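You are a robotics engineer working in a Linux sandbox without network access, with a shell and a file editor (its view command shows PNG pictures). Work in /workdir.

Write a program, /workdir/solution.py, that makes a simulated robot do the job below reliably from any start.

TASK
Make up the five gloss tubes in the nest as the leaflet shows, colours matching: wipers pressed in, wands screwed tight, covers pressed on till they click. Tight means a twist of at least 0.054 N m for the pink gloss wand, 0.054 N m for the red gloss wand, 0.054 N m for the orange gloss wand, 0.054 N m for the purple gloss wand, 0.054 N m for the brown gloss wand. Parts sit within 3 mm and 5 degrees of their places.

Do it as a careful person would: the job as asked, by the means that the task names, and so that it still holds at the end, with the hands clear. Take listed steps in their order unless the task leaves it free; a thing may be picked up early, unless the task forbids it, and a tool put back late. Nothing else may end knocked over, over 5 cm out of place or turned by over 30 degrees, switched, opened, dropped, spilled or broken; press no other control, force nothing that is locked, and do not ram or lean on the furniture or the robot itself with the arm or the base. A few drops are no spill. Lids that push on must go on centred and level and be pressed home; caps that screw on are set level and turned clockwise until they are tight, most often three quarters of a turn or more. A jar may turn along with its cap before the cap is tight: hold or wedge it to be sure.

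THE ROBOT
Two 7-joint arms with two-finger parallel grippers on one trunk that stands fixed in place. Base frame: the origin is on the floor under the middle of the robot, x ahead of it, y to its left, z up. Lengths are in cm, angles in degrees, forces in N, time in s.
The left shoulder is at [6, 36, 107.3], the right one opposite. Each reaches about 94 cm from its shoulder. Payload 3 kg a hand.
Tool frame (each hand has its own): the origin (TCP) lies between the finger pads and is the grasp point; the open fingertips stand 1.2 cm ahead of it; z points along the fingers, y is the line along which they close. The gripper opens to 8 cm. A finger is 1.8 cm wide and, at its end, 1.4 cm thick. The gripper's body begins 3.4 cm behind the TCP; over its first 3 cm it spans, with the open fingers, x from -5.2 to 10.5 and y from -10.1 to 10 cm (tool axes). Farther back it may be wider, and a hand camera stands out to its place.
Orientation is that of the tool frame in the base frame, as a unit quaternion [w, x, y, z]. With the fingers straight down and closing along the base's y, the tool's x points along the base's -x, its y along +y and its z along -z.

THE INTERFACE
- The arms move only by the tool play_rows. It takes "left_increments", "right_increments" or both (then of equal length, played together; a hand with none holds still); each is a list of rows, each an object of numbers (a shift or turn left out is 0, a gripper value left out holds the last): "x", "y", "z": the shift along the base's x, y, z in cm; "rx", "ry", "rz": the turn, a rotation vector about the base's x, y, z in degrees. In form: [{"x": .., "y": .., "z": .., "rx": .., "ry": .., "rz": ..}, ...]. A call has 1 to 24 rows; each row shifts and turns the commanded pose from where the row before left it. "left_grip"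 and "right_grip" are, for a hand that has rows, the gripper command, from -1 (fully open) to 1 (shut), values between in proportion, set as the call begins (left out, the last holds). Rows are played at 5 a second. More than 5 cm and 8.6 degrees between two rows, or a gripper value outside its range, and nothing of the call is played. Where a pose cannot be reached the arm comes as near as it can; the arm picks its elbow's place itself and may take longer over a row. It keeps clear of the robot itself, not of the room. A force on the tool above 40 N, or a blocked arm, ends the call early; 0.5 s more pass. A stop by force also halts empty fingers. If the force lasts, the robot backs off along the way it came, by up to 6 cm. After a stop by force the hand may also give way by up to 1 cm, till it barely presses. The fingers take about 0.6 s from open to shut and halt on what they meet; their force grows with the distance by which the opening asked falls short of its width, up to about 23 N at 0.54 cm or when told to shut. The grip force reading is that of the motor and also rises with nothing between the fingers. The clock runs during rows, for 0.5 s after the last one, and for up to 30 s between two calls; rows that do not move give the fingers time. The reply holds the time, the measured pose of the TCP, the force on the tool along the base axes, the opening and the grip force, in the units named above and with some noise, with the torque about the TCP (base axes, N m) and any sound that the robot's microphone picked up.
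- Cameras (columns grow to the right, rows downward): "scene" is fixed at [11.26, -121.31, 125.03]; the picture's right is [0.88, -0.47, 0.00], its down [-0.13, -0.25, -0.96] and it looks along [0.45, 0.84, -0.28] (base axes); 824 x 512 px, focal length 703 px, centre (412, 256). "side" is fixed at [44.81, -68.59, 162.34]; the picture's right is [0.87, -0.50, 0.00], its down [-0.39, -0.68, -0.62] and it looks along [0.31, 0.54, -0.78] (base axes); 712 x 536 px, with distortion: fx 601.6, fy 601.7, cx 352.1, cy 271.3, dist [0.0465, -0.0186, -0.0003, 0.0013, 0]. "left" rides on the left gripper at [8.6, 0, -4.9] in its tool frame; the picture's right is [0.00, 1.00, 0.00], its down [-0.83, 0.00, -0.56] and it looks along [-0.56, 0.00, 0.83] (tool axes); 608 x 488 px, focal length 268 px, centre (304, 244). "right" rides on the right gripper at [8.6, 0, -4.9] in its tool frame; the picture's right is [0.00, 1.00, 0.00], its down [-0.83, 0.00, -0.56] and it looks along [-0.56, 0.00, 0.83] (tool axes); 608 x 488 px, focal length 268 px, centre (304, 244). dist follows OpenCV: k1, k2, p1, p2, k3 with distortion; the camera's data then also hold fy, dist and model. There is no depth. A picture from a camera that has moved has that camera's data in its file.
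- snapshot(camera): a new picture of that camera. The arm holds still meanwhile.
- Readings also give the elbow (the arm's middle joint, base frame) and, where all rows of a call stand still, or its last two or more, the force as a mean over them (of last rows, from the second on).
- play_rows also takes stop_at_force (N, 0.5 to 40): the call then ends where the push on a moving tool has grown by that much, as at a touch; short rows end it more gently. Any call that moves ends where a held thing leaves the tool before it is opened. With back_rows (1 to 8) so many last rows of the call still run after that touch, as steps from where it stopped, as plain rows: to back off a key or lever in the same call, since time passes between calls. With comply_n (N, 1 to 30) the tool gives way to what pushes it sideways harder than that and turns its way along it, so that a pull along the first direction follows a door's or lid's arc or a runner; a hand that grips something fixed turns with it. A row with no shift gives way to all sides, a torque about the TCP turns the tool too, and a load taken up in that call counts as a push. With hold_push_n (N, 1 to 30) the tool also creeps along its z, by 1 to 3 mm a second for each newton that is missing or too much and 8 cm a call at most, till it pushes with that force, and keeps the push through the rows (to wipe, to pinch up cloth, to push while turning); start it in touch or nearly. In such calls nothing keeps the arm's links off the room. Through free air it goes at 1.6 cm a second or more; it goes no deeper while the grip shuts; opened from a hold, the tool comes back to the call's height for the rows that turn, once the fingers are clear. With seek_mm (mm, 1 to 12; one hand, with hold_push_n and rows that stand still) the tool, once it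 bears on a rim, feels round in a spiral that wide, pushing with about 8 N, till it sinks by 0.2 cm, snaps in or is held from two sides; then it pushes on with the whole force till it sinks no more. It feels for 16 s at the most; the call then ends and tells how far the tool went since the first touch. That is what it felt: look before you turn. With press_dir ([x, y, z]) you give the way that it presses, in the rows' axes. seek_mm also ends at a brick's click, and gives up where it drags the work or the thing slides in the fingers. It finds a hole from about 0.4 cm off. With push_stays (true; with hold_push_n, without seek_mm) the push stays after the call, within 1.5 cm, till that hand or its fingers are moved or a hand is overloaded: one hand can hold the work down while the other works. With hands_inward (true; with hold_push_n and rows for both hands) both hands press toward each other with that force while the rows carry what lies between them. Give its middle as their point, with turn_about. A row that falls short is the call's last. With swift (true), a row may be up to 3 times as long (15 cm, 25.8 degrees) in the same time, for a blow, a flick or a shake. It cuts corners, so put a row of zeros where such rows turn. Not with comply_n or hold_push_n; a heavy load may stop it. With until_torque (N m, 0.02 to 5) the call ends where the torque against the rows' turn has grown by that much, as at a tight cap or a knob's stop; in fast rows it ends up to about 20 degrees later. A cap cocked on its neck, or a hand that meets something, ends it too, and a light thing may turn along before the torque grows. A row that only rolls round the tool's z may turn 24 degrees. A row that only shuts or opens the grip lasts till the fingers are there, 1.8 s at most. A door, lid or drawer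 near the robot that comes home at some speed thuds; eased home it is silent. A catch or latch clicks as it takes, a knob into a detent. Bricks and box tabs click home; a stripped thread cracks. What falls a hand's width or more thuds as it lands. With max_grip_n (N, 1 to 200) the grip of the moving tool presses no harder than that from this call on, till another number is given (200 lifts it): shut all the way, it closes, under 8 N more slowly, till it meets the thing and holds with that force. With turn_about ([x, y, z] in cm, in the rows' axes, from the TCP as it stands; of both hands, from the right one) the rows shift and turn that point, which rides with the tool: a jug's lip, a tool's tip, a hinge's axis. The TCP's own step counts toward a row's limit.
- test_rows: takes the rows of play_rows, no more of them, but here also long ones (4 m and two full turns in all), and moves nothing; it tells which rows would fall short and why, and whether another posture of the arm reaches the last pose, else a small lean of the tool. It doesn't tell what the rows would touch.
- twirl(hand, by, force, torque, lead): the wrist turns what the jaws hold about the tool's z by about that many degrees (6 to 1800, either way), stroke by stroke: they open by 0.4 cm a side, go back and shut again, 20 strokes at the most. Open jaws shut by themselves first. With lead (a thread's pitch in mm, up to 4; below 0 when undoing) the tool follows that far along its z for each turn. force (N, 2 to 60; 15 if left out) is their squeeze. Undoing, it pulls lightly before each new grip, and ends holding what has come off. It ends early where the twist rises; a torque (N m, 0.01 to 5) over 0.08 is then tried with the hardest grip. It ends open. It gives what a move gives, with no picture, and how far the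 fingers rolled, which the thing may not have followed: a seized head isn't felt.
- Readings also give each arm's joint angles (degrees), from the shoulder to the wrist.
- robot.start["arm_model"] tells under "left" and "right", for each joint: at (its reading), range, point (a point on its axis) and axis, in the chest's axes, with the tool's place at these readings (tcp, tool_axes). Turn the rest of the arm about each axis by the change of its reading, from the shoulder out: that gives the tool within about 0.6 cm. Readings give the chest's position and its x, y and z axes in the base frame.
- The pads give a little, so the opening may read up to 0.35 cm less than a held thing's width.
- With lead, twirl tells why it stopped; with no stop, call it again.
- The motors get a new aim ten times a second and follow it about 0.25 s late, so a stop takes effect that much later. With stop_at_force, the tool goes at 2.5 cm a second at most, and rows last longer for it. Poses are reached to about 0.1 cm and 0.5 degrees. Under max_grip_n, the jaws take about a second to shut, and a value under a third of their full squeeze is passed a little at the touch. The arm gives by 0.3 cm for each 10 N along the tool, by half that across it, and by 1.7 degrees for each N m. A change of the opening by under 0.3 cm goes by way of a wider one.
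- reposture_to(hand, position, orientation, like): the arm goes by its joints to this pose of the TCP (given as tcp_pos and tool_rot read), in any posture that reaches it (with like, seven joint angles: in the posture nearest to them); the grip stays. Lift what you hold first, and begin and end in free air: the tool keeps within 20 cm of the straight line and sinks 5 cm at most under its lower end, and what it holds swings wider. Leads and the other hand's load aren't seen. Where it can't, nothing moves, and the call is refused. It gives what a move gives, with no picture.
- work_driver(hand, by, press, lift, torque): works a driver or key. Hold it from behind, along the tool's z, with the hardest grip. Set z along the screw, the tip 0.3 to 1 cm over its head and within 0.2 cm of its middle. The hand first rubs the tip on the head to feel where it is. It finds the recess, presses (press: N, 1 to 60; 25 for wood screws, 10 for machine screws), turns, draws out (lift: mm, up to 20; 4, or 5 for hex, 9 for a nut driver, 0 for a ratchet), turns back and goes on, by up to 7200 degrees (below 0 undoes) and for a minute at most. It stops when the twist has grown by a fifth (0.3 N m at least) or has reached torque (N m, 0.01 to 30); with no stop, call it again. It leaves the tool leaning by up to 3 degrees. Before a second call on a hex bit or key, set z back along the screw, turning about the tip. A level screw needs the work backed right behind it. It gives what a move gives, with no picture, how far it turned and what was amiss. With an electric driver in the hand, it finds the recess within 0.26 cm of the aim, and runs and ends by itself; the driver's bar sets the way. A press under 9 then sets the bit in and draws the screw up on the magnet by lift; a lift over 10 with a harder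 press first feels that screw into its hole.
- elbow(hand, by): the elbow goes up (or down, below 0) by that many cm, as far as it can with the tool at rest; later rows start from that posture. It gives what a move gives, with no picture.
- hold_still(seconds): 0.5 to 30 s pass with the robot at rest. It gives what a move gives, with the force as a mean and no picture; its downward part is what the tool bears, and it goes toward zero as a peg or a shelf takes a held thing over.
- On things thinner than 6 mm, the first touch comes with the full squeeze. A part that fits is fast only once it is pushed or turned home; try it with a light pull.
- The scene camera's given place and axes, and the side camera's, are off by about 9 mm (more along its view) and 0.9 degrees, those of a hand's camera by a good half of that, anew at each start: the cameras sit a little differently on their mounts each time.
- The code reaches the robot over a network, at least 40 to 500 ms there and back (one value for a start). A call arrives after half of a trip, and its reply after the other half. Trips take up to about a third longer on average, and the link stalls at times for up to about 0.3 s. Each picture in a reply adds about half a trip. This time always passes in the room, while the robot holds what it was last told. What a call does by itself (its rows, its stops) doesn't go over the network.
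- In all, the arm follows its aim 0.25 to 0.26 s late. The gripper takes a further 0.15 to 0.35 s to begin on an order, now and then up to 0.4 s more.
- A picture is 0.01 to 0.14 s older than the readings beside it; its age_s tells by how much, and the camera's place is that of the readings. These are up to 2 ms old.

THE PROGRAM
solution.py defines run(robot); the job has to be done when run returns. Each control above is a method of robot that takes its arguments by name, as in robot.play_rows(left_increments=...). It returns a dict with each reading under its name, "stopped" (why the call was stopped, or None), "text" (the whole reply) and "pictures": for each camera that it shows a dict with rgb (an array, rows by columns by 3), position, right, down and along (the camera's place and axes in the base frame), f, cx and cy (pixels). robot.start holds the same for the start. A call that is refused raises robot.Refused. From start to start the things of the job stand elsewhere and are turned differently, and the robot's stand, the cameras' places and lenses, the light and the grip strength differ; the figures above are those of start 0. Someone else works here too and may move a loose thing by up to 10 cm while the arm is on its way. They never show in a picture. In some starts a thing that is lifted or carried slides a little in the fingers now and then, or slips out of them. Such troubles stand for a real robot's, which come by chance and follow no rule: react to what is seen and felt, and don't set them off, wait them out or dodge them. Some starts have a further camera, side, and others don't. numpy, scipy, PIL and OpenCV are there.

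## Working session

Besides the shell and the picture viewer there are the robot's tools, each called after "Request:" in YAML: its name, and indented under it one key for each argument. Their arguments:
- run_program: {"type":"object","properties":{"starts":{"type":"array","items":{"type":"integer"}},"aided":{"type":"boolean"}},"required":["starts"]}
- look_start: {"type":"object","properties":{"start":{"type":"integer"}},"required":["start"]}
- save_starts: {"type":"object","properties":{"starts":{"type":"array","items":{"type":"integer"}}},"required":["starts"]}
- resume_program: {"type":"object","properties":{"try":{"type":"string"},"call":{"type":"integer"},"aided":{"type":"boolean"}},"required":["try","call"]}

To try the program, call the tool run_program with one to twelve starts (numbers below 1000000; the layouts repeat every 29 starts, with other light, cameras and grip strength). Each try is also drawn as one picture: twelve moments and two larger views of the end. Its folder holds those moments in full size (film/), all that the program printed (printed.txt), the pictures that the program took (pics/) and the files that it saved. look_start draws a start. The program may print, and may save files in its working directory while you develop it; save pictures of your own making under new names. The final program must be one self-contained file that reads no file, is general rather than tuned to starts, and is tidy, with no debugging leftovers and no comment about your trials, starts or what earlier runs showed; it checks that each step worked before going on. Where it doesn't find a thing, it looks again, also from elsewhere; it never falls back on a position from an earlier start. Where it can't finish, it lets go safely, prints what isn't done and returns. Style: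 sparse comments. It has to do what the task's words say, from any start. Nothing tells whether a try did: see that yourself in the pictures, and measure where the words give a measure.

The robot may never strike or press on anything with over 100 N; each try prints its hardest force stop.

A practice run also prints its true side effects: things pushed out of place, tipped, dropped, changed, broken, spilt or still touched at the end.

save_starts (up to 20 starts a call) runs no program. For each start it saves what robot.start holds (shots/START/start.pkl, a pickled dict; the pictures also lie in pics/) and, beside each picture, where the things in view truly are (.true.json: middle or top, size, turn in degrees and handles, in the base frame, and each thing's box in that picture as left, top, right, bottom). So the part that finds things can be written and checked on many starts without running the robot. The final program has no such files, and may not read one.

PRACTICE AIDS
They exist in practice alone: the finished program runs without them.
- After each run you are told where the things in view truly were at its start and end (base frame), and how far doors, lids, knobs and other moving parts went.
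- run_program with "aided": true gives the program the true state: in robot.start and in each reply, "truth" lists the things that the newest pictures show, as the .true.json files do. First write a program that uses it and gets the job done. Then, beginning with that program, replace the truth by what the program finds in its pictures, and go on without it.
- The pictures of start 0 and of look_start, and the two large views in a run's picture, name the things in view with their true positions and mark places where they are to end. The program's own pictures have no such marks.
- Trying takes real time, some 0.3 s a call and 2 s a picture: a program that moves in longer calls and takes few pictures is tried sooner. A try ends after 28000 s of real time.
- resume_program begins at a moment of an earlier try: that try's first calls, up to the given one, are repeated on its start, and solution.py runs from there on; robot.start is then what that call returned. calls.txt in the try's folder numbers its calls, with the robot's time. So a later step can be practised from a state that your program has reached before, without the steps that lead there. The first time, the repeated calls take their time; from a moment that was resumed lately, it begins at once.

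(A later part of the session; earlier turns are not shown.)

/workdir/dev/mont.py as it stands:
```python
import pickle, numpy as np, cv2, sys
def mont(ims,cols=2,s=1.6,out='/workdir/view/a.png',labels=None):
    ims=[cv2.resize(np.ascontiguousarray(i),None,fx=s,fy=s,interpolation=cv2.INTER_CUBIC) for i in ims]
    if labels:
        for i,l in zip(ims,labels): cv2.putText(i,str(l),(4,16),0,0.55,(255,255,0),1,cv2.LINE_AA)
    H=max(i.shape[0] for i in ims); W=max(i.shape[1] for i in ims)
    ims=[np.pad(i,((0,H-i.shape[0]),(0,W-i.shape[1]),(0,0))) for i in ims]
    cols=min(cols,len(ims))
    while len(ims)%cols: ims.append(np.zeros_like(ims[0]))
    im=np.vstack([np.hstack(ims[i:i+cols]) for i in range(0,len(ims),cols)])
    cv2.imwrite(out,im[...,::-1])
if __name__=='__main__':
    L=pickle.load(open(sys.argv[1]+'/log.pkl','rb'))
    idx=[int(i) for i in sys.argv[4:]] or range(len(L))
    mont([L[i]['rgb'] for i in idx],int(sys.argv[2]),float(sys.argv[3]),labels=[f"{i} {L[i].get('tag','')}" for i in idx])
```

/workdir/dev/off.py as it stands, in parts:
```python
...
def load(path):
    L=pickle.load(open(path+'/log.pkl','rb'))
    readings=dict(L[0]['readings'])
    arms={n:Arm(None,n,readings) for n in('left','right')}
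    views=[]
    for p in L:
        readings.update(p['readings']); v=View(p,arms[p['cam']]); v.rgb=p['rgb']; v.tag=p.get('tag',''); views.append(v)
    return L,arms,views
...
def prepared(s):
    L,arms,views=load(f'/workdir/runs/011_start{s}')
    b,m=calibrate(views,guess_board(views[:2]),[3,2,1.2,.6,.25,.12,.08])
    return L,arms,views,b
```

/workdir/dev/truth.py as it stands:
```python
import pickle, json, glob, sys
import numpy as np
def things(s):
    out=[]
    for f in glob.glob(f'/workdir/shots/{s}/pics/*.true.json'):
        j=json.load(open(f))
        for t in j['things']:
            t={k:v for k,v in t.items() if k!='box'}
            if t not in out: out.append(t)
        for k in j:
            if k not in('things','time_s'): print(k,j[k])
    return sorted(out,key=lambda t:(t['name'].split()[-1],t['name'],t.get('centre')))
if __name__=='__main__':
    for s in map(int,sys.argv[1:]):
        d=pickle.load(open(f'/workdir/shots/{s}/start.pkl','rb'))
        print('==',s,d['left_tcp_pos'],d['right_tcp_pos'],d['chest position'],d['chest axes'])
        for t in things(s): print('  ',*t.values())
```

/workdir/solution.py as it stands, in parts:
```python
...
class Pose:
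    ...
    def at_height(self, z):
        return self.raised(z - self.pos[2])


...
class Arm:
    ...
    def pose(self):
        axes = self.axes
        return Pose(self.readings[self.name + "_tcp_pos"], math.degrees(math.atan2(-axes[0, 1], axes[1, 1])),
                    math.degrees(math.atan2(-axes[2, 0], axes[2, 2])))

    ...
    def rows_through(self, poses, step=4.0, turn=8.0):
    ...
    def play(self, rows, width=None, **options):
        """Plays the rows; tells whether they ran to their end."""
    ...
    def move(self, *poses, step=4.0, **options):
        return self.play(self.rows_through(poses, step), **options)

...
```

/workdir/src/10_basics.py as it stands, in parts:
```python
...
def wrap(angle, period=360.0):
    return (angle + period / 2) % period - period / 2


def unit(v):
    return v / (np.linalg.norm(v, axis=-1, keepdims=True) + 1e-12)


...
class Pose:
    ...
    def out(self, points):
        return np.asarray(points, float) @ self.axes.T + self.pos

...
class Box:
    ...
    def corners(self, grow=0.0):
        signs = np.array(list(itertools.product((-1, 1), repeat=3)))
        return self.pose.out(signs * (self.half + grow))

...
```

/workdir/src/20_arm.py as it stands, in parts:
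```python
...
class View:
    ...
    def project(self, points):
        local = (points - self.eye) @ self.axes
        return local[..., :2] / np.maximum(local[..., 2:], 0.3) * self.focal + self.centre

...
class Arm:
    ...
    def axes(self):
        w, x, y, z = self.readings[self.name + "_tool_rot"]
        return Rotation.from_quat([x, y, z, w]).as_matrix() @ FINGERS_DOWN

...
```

View /workdir/view/a.png

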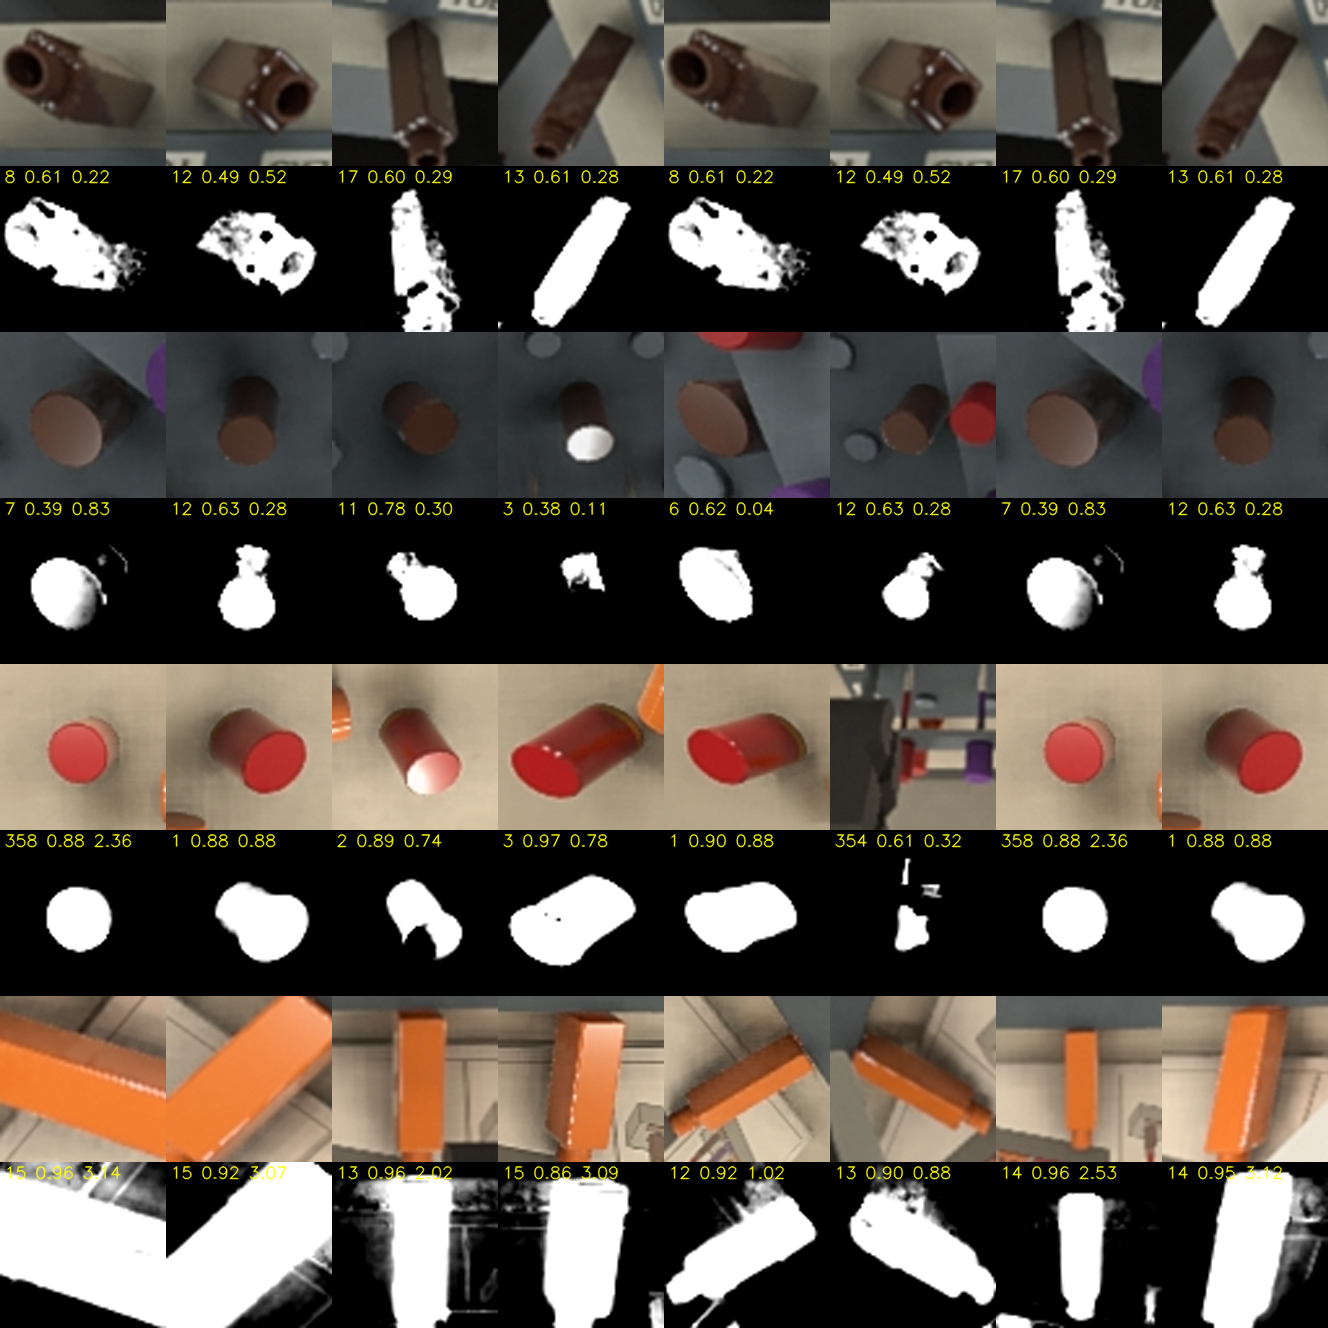

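```bash
cd /workdir && grep -h -i -E "reach|short|posture" runs/00[34]_start0/printed.txt | cut -c1-420 | sort | uniq | head -8; python3 - <<'E'
import pickle
d=pickle.load(open('/workdir/shots/0/start.pkl','rb'))
for k,v in d['arm_model']['left'].items(): print(k,v)
print(d['arm_model']['right']['range'])
E
cat > dev/t_wire.py <<'E'
exec(open('/workdir/dev/off.py').read())
ims=[]
for s,idx in((18,(1,12,15)),(0,(10,12,15)),(21,(3,4,7))):
    L,arms,views,b=prepared(s)
    B=[Box(b,(26,-50,-.9),(45,-28,10)),Box(b,(8,42.5,-.9),(30,46.5,1.5)),Box(b,(8.5,50,-.9),(30,90,10)),Box(Pose(b.out((19.3,0,-.9)),b.yaw,30),(0,-16,0),(.1,25.5,32))]
    for i in idx:
        v=views[i]; im=v.rgb.copy()
        for bx in B:
            C=bx.corners()
            for p,q in itertools.combinations(range(8),2):
                if bin(p^q).count('1')==1:
                    P=np.linspace(C[p],C[q],30); P=P[(P-v.eye)@v.axes[:,2]>3]
                    if len(P)>1: cv2.polylines(im,[v.project(P).astype(np.int32)],False,(255,255,0),1)
        ims.append(im)
mont(ims,3,.9)
E
python3 dev/t_wire.py
```

```text
right hand out of reach, approached as far as the arm can: row 12 (row 12: the arm is stretched; short by 3.3 cm and 0.0 degrees)
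at [18.29, -4.17, 4.72, 121.6, 0.38, 62.55, 22.84]
range [[-164.0, 164.0], [-99.0, 99.0], [-164.0, 164.0], [6.0, 174.0], [-164.0, 164.0], [-33.0, 179.0], [-209.0, 119.0]]
point [[6.0, 36.0, 0.0], [6.0, 36.0, 0.0], [3.82, 36.72, 31.52], [11.39, 33.5, 32.11], [46.28, 18.76, 21.74], [46.28, 18.76, 21.74], [54.4, 15.35, 11.04]]
axis [[0.0, 0.0, -1.0], [0.3139, 0.9495, 0.0], [0.0691, -0.0228, -0.9974], [0.3907, 0.9205, 0.006], [-0.818, 0.3442, 0.4609], [0.3878, 0.9217, 0.0], [-0.0001, 0.0, 1.0]]
slides [False, False, False, False, False, False, False]
tcp [54.4, 15.35, 1.04]
tool_axes [[-1.0, -0.0003, -0.0001], [-0.0003, 1.0, 0.0], [0.0001, 0.0, -1.0]]
[[-164.0, 164.0], [-99.0, 99.0], [-164.0, 164.0], [6.0, 174.0], [-164.0, 164.0], [-33.0, 179.0], [-209.0, 119.0]]
```

View /workdir/view/a.png

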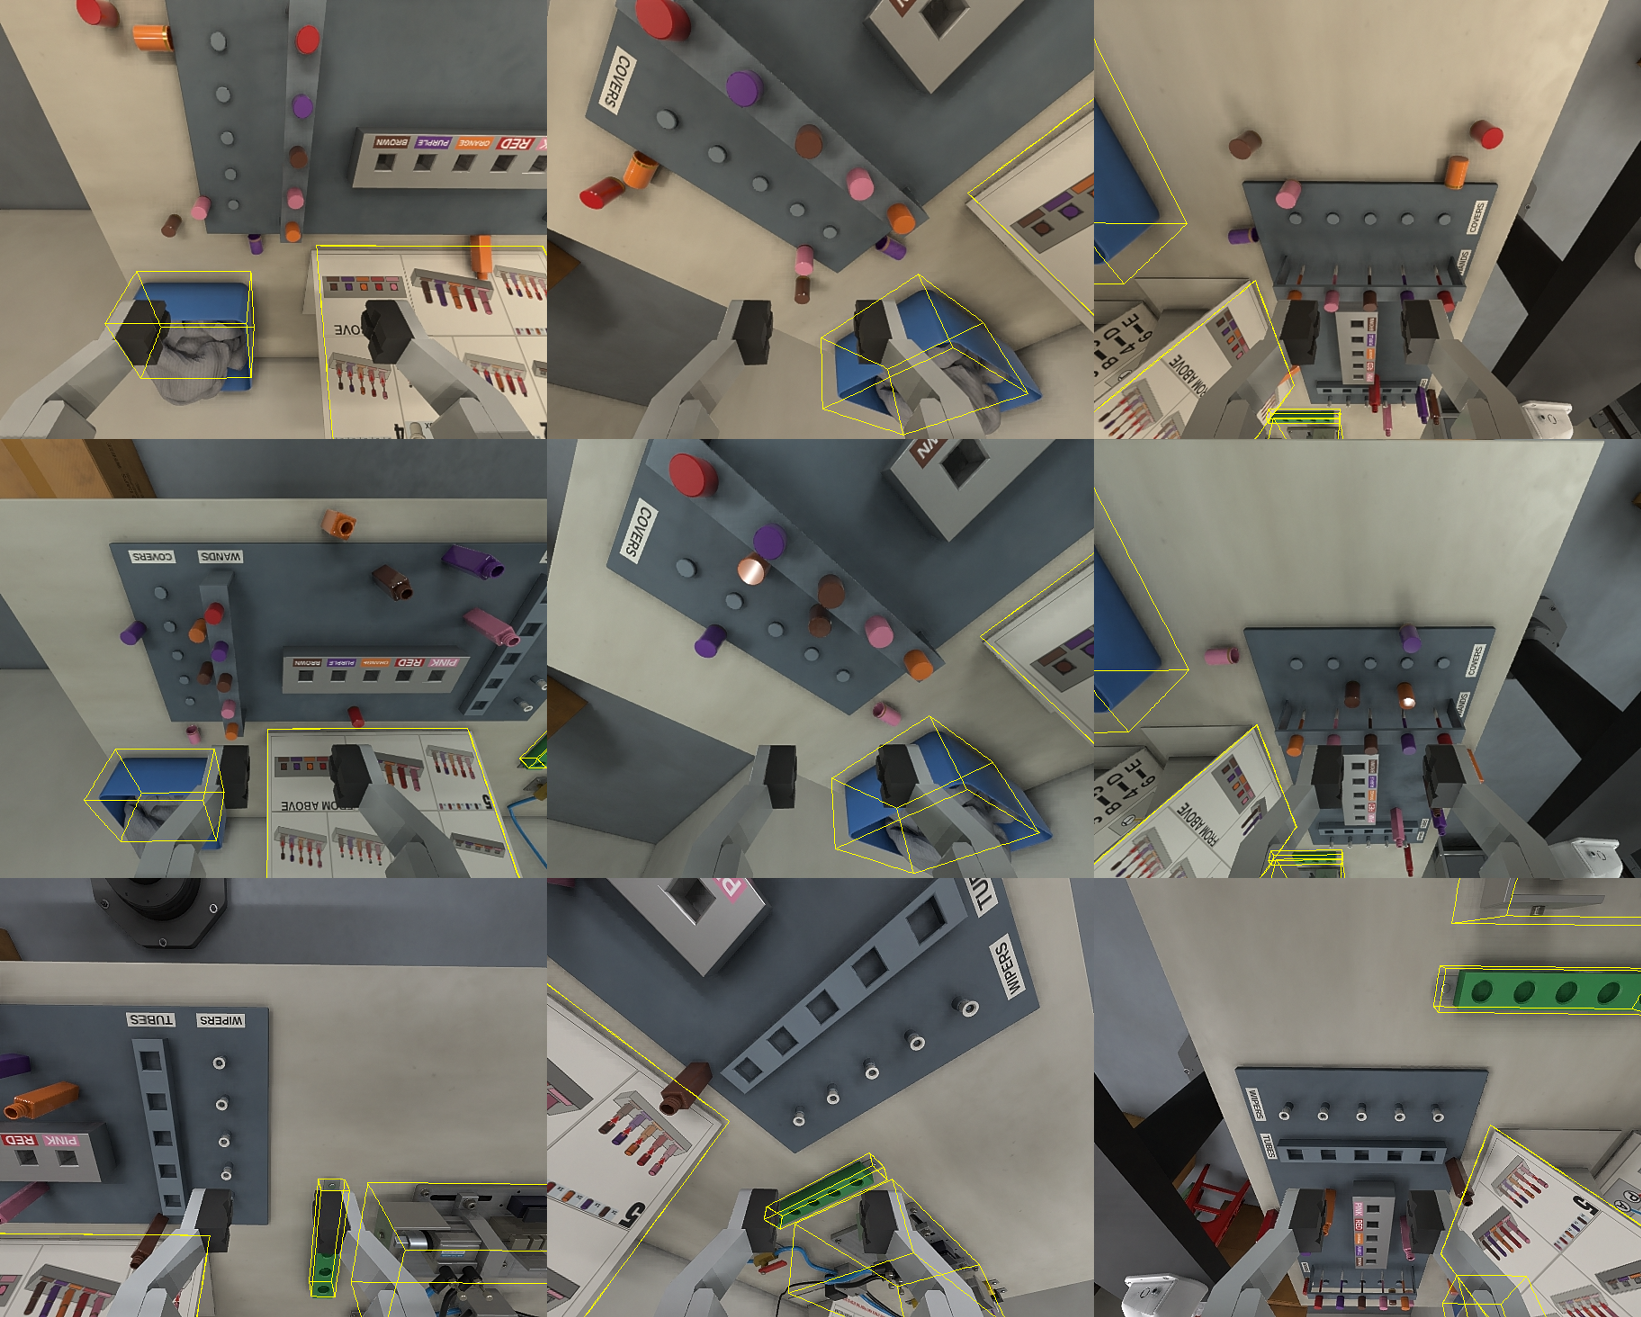

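```bash
cd /workdir && cat > dev/reach_tail.py <<'E'

import pickle, time
def run(robot):
    readings = dict(robot.start)
    arms = [Arm(robot, n, readings) for n in ("left", "right")]
    a=arms[0]
    arms[1].move(arms[1].rest)
    goal=Pose((52,5,97),-60,0)
    a.move(goal)
    for i in range(6):
        print(readings['time'],(a.pose.pos-goal.pos).round(3),round(a.pose.yaw-goal.yaw,2)); a.play([{'x':0}])
    rng=np.random.default_rng(0); out=[]
    for i in range(500):
        p=Pose((rng.uniform(30,92),rng.uniform(-35,48),rng.uniform(77,90)),rng.uniform(-180,180),rng.choice([0,0,15,-15,30,-30,45,45,45,-45,-45,60]))
        r=robot.test_rows(left_increments=a.rows_through([p.at_height(97),p],step=8,turn=20)[:24])
        out.append((p.pos,p.yaw,p.lean,{k:v for k,v in r.items() if k!='pictures'}))
    pickle.dump(out,open('reach.pkl','wb'))
    for i in range(6):
        goal=Pose((rng.uniform(40,70),rng.uniform(-10,30),95),rng.uniform(-150,0),rng.choice([0,30,-30]))
        a.move(goal); a.play([{'x':0}]*2); s=f'{(a.pose.pos-goal.pos).round(3)}'
        for k in range(4):
            a.play(a.rows_through([goal])+[{'x':0}]); s+=f' {(a.pose.pos-goal.pos).round(2)} {a.pose.lean-goal.lean:.2f}'
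        print(s)
E
cat src/*.py dev/reach_tail.py > solution.py
```

```text
(no output)
```

Request:
run_program:
  starts: [0]
  aided: true

```text
start 0: the program ran to its end; ended at 321 s after 544 calls; force stops 0; side effects: none; picture: runs/012_start0/film.png
truly, at the start (base frame, cm): pink gloss tube middle [64.0, 2.5, 79.6], turned 45.0 degrees; red gloss tube middle [58.9, 27.1, 78.7], turned 9.0 degrees; orange gloss tube middle [52.2, -19.1, 78.7], turned -18.0 degrees; purple gloss tube middle [55.9, -3.7, 79.6], turned -119.0 degrees; brown gloss tube middle [58.2, -12.0, 79.6], turned 124.0 degrees; wiper middle [60.5, 18.5, 77.7], turned 90.0 degrees; pink gloss wand middle [75.5, -32.5, 80.2], turned 90.0 degrees; pink cover middle [90.2, -42.2, 76.1], turned -86.0 degrees; wiper middle [65.5, 18.5, 77.7], turned 90.0 degrees; red gloss wand middle [60.5, -32.5, 80.2], turned 90.0 degrees; red cover middle [83.2, -10.9, 77.6], turned -103.0 degrees; wiper middle [70.5, 18.5, 77.7], turned 90.0 degrees; orange gloss wand middle [80.5, -32.5, 80.2], turned 90.0 degrees; orange cover middle [65.4, -36.3, 77.6], turned -59.0 degrees; wiper middle [75.5, 18.5, 77.7], turned 90.0 degrees; purple gloss wand middle [65.5, -32.5, 80.2], turned 90.0 degrees
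truly, at the end (base frame, cm): pink gloss tube middle [64.0, 2.5, 79.6], turned 45.0 degrees; red gloss tube middle [58.9, 27.1, 78.7], turned 9.0 degrees; orange gloss tube middle [52.2, -19.1, 78.7], turned -18.0 degrees; purple gloss tube middle [55.9, -3.7, 79.6], turned -119.0 degrees; brown gloss tube middle [58.2, -12.0, 79.6], turned 124.0 degrees; wiper middle [60.5, 18.5, 77.7], turned 90.0 degrees; pink gloss wand middle [75.5, -32.5, 80.2], turned 90.0 degrees; pink cover middle [90.2, -42.2, 76.1], turned -86.0 degrees; wiper middle [65.5, 18.5, 77.7], turned 90.0 degrees; red gloss wand middle [60.5, -32.5, 80.2], turned 90.0 degrees; red cover middle [83.2, -10.9, 77.6], turned -103.0 degrees; wiper middle [70.5, 18.5, 77.7], turned 90.0 degrees; orange gloss wand middle [80.5, -32.5, 80.2], turned 90.0 degrees; orange cover middle [65.4, -36.3, 77.6], turned -59.0 degrees; wiper middle [75.5, 18.5, 77.7], turned 90.0 degrees; purple gloss wand middle [65.5, -32.5, 80.2], turned 90.0 degrees
4.3 [ 0.02  0.03 -0.04] 0.1
5.5 [ 0.01  0.02 -0.09] 0.25
6.7 [ 0.01  0.02 -0.09] 0.25
7.8 [ 0.01  0.02 -0.09] 0.25
9.0 [ 0.01  0.02 -0.09] 0.25
10.2 [ 0.01  0.02 -0.09] 0.25
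[0.049 0.014 0.05 ] [0.05 0.01 0.05] 0.06 [-0.1   0.01 -0.03] -0.10 [ 0.03  0.03 -0.03] -0.10 [-0.01 -0.09 -0.03] -0.10
[-0.049  0.048  0.04 ] [ 0.04 -0.02  0.04] 0.15 [ 0.05  0.01 -0.06] -0.26 [-0.06  0.05 -0.03] 0.20 [ 0.01 -0.04  0.  ] 0.00
[-0.054 -0.     0.02 ] [ 0.06 -0.    0.  ] 0.22 [-0.02  0.04  0.02] 0.27 [ 0.01 -0.04 -0.07] -0.30 [ 0.02 -0.05  0.04] 0.22
[-0.01   0.091  0.02 ] [ 0.03 -0.04  0.02] 0.08 [-0.06  0.    0.04] -0.39 [ 0.04 -0.03  0.02] 0.08 [ 0.01  0.04 -0.03] 0.08
[-0.086  0.11  -0.01 ] [ 0.03 -0.   -0.01] 0.29 [ 0.03 -0.    0.01] -0.13 [ 0.03 -0.01  0.  ] -0.12 [ 0.03 -0.01  0.  ] -0.13
[ 0.032 -0.036 -0.08 ] [ 0.02 -0.04  0.02] 0.22 [-0.08  0.03  0.03] -0.35 [0.03 0.04 0.03] 0.22 [-0.01 -0.04  0.03] 0.09
```

```bash
cd /workdir && cat > dev/t_reach.py <<'E'
exec(open('/workdir/dev/off.py').read())
import re,collections
D=pickle.load(open('/workdir/runs/012_start0/reach.pkl','rb'))
print(D[0][3].keys())
S=np.array([6,36,107.3])
C=collections.defaultdict(list)
for pos,yaw,lean,r in D:
    p=Pose(pos,yaw,lean); z=p.axes[:,2]; P=pos+20.7*z-S; u=unit(P-z*(P@z)); W=P-8.8*u; d=np.linalg.norm(W)
    mid=math.degrees(math.atan2(*(pos-S)[1::-1]))-45
    key=re.sub(r'[-\d.,]+( [-\d.,]+)*','#',r['text'].replace('\n',' / '))
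    C[key].append((d,wrap(yaw-mid),lean,math.degrees(math.acos(-unit(W)@z))))
for k,v in sorted(C.items(),key=lambda a:-len(a[1]))[:9]:
    v=np.array(v); print(len(v),k[:330],'\n    d',np.percentile(v[:,0],[0,10,50,90,100]))
ok=max(C.items(),key=lambda a:len(a[1]))[0]
print([ (np.round(x).tolist(),re.findall(r'\(row #: ([^;]*)',k)) for k,v in C.items() if k!=ok for x in v if x[0]<71.5])
print([r[3] for r in D if 'short' in r[3]['text']][0])
E
python3 dev/t_reach.py
```

```text
dict_keys(['stopped', 'text', 'every row is in reach', 'truth'])
328 every row is in reach 
    d [20.01 30.32 53.1  67.8  71.79]
120 left hand would fall short: row # (row #: the arm is stretched; short by # cm and # degrees; no clear posture reaches the last pose from here) 
    d [ 73.19  75.94  83.94  98.56 115.37]
29 left hand would fall short: row # (row #: the arm is stretched; short by # cm and # degrees; no clear posture reaches the last pose from here; it does with the tool turned by [#] degrees about the base axes) 
    d [72.36 72.94 74.41 77.08 77.8 ]
5 left hand would fall short: row # (row #: joint # at its end (# is at the shoulder); short by # cm and # degrees; another posture of the arm reaches the last pose) 
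    d [13.79 14.19 18.15 20.25 20.77]
3 left hand would fall short: row # (row #: joint # at its end (# is at the shoulder); short by # cm and # degrees; no clear posture reaches the last pose from here; it does with the tool turned by [#] degrees about the base axes) 
    d [ 9.4  10.57 15.25 61.21 72.7 ]
3 left hand would fall short: row # (row #: the arm would meet the robot's body; short by # cm and # degrees; another posture of the arm reaches the last pose) 
    d [14.84 15.23 16.81 19.81 20.56]
3 left hand would fall short: row # (row #: the arm is stretched; short by # cm and # degrees; another posture of the arm reaches the last pose) 
    d [71.45 71.45 71.45 71.84 71.94]
3 left hand would fall short: row # (row #: the arm would meet the other arm; short by # cm and # degrees; no clear posture reaches the last pose from here; it does with the tool turned by [#] degrees about the base axes) 
    d [73.1  73.23 73.74 74.94 75.24]
3 left hand would fall short: row # (row #: the arm would meet the other arm; short by # cm and # degrees; no clear posture reaches the last pose from here) 
    d [79.42 79.91 81.85 82.4  82.54]
[([15.0, -143.0, 45.0, 19.0], ['joint # at its end (# is at the shoulder)']), ([9.0, -173.0, 45.0, 49.0], ['joint # at its end (# is at the shoulder)']), ([14.0, -104.0, 60.0, 34.0], ['joint # at its end (# is at the shoulder)']), ([18.0, -14.0, -45.0, 66.0], ['joint # at its end (# is at the shoulder)']), ([21.0, 104.0, -45.0, 62.0], ['joint # at its end (# is at the shoulder)']), ([15.0, -83.0, 45.0, 56.0], ['joint # at its end (# is at the shoulder)']), ([19.0, -91.0, 15.0, 50.0], ['joint # at its end (# is at the shoulder)']), ([15.0, -173.0, 45.0, 39.0], ["the arm would meet the robot's body"]), ([17.0, -140.0, 30.0, 18.0], ["the arm would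 meet the robot's body"]), ([21.0, -144.0, 0.0, 72.0], ["the arm would meet the robot's body"]), ([71.0, -26.0, 15.0, 93.0], ['the arm is stretched']), ([71.0, 39.0, 30.0, 124.0], ['the arm is stretched']), ([65.0, -39.0, 15.0, 87.0], ['the arm would meet the other arm']), ([68.0, -167.0, -45.0, 130.0], ['the arm would meet the other arm']), ([71.0, 130.0, -45.0, 92.0], ['the arm would meet the other arm'])]
{'stopped': None, 'text': 'left hand would fall short: row 4, 5, 6, 7 (row 4: the arm is stretched; short by 2.5 cm and 5.0 degrees; no clear posture reaches the last pose from here)', 'left hand would fall short': 'row 4, 5, 6, 7 (row 4: the arm is stretched; short by 2.5 cm and 5.0 degrees; no clear posture reaches the last pose from here)', 'truth': [{'name': 'pink gloss tube', 'centre': [64.0, 2.5, 79.6], 'size': [2.0, 2.0, 7.4], 'yaw': 45.0, 'tilt': 0, 'foot_top_z': [75.9, 83.3]}, {'name': 'red gloss tube', 'centre': [58.9, 27.1, 78.7], 'size': [2.0, 2.0, 7.4], 'yaw': 9.0, 'tilt': 0, 'foot_top_z': [75.0, 82.4]}, {'name': 'orange gloss tube', 'centre': [52.2, -19.1, 78.7], 'size': [2.0, 2.0, 7.4], 'yaw': -18.0, 'tilt': 0, 'foot_top_z': [75.0, 82.4]}, {'name': 'purple gloss tube', 'centre': [55.9, -3.7, 79.6], 'size': [2.0, 2.0, 7.4], 'yaw': -119.0, 'tilt': 0, 'foot_top_z': [75.9, 83.3]}, {'name': 'brown gloss tube', 'centre': [58.2, -12.0, 79.6], 'size': [2.0, 2.0, 7.4], 'yaw': 124.0, 'tilt': 0, 'foot_top_z': [75.9, 83.3]}, {'name': 'wiper', 'centre': [60.5, 18.5, 77.7], 'size': [1.3, 1.3, 1.2], 'yaw': 90.0, 'tilt': 0, 'foot_top_z': [77.1, 78.2]}, {'name': 'pink gloss wand', 'centre': [75.5, -32.5, 80.2], 'size': [1.8, 1.8, 7.6], 'yaw': 90.0, 'tilt': 0, 'foot_top_z': [76.4, 84.0]}, {'name': 'pink cover', 'centre': [90.2, -42.2, 76.1], 'size': [2.2, 2.2, 3.4], 'yaw':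 -86.0, 'tilt': 90, 'foot_top_z': [74.7, 77.4]}, {'name': 'wiper', 'centre': [65.5, 18.5, 77.7], 'size': [1.3, 1.3, 1.2], 'yaw': 90.0, 'tilt': 0, 'foot_top_z': [77.1, 78.2]}, {'name': 'red gloss wand', 'centre': [60.5, -32.5, 80.2], 'size': [1.8, 1.8, 7.6], 'yaw': 90.0, 'tilt': 0, 'foot_top_z': [76.4, 84.0]}, {'name': 'red cover', 'centre': [83.2, -10.9, 77.6], 'size': [2.2, 2.2, 3.4], 'yaw': -103.0, 'tilt': 0, 'foot_top_z': [75.9, 79.3]}, {'name': 'wiper', 'centre': [70.5, 18.5, 77.7], 'size': [1.3, 1.3, 1.2], 'yaw': 90.0, 'tilt': 0, 'foot_top_z': [77.1, 78.2]}, {'name': 'orange gloss wand', 'centre': [80.5, -32.5, 80.2], 'size': [1.8, 1.8, 7.6], 'yaw': 90.0, 'tilt': 0, 'foot_top_z': [76.4, 84.0]}, {'name': 'orange cover', 'centre': [65.4, -36.3, 77.6], 'size': [2.2, 2.2, 3.4], 'yaw': -59.0, 'tilt': 0, 'foot_top_z': [75.9, 79.3]}, {'name': 'wiper', 'centre': [75.5, 18.5, 77.7], 'size': [1.3, 1.3, 1.2], 'yaw': 90.0, 'tilt': 0, 'foot_top_z': [77.1, 78.2]}, {'name': 'purple gloss wand', 'centre': [65.5, -32.5, 80.2], 'size': [1.8, 1.8, 7.6], 'yaw': 90.0, 'tilt': 0, 'foot_top_z': [76.4, 84.0]}]}
```

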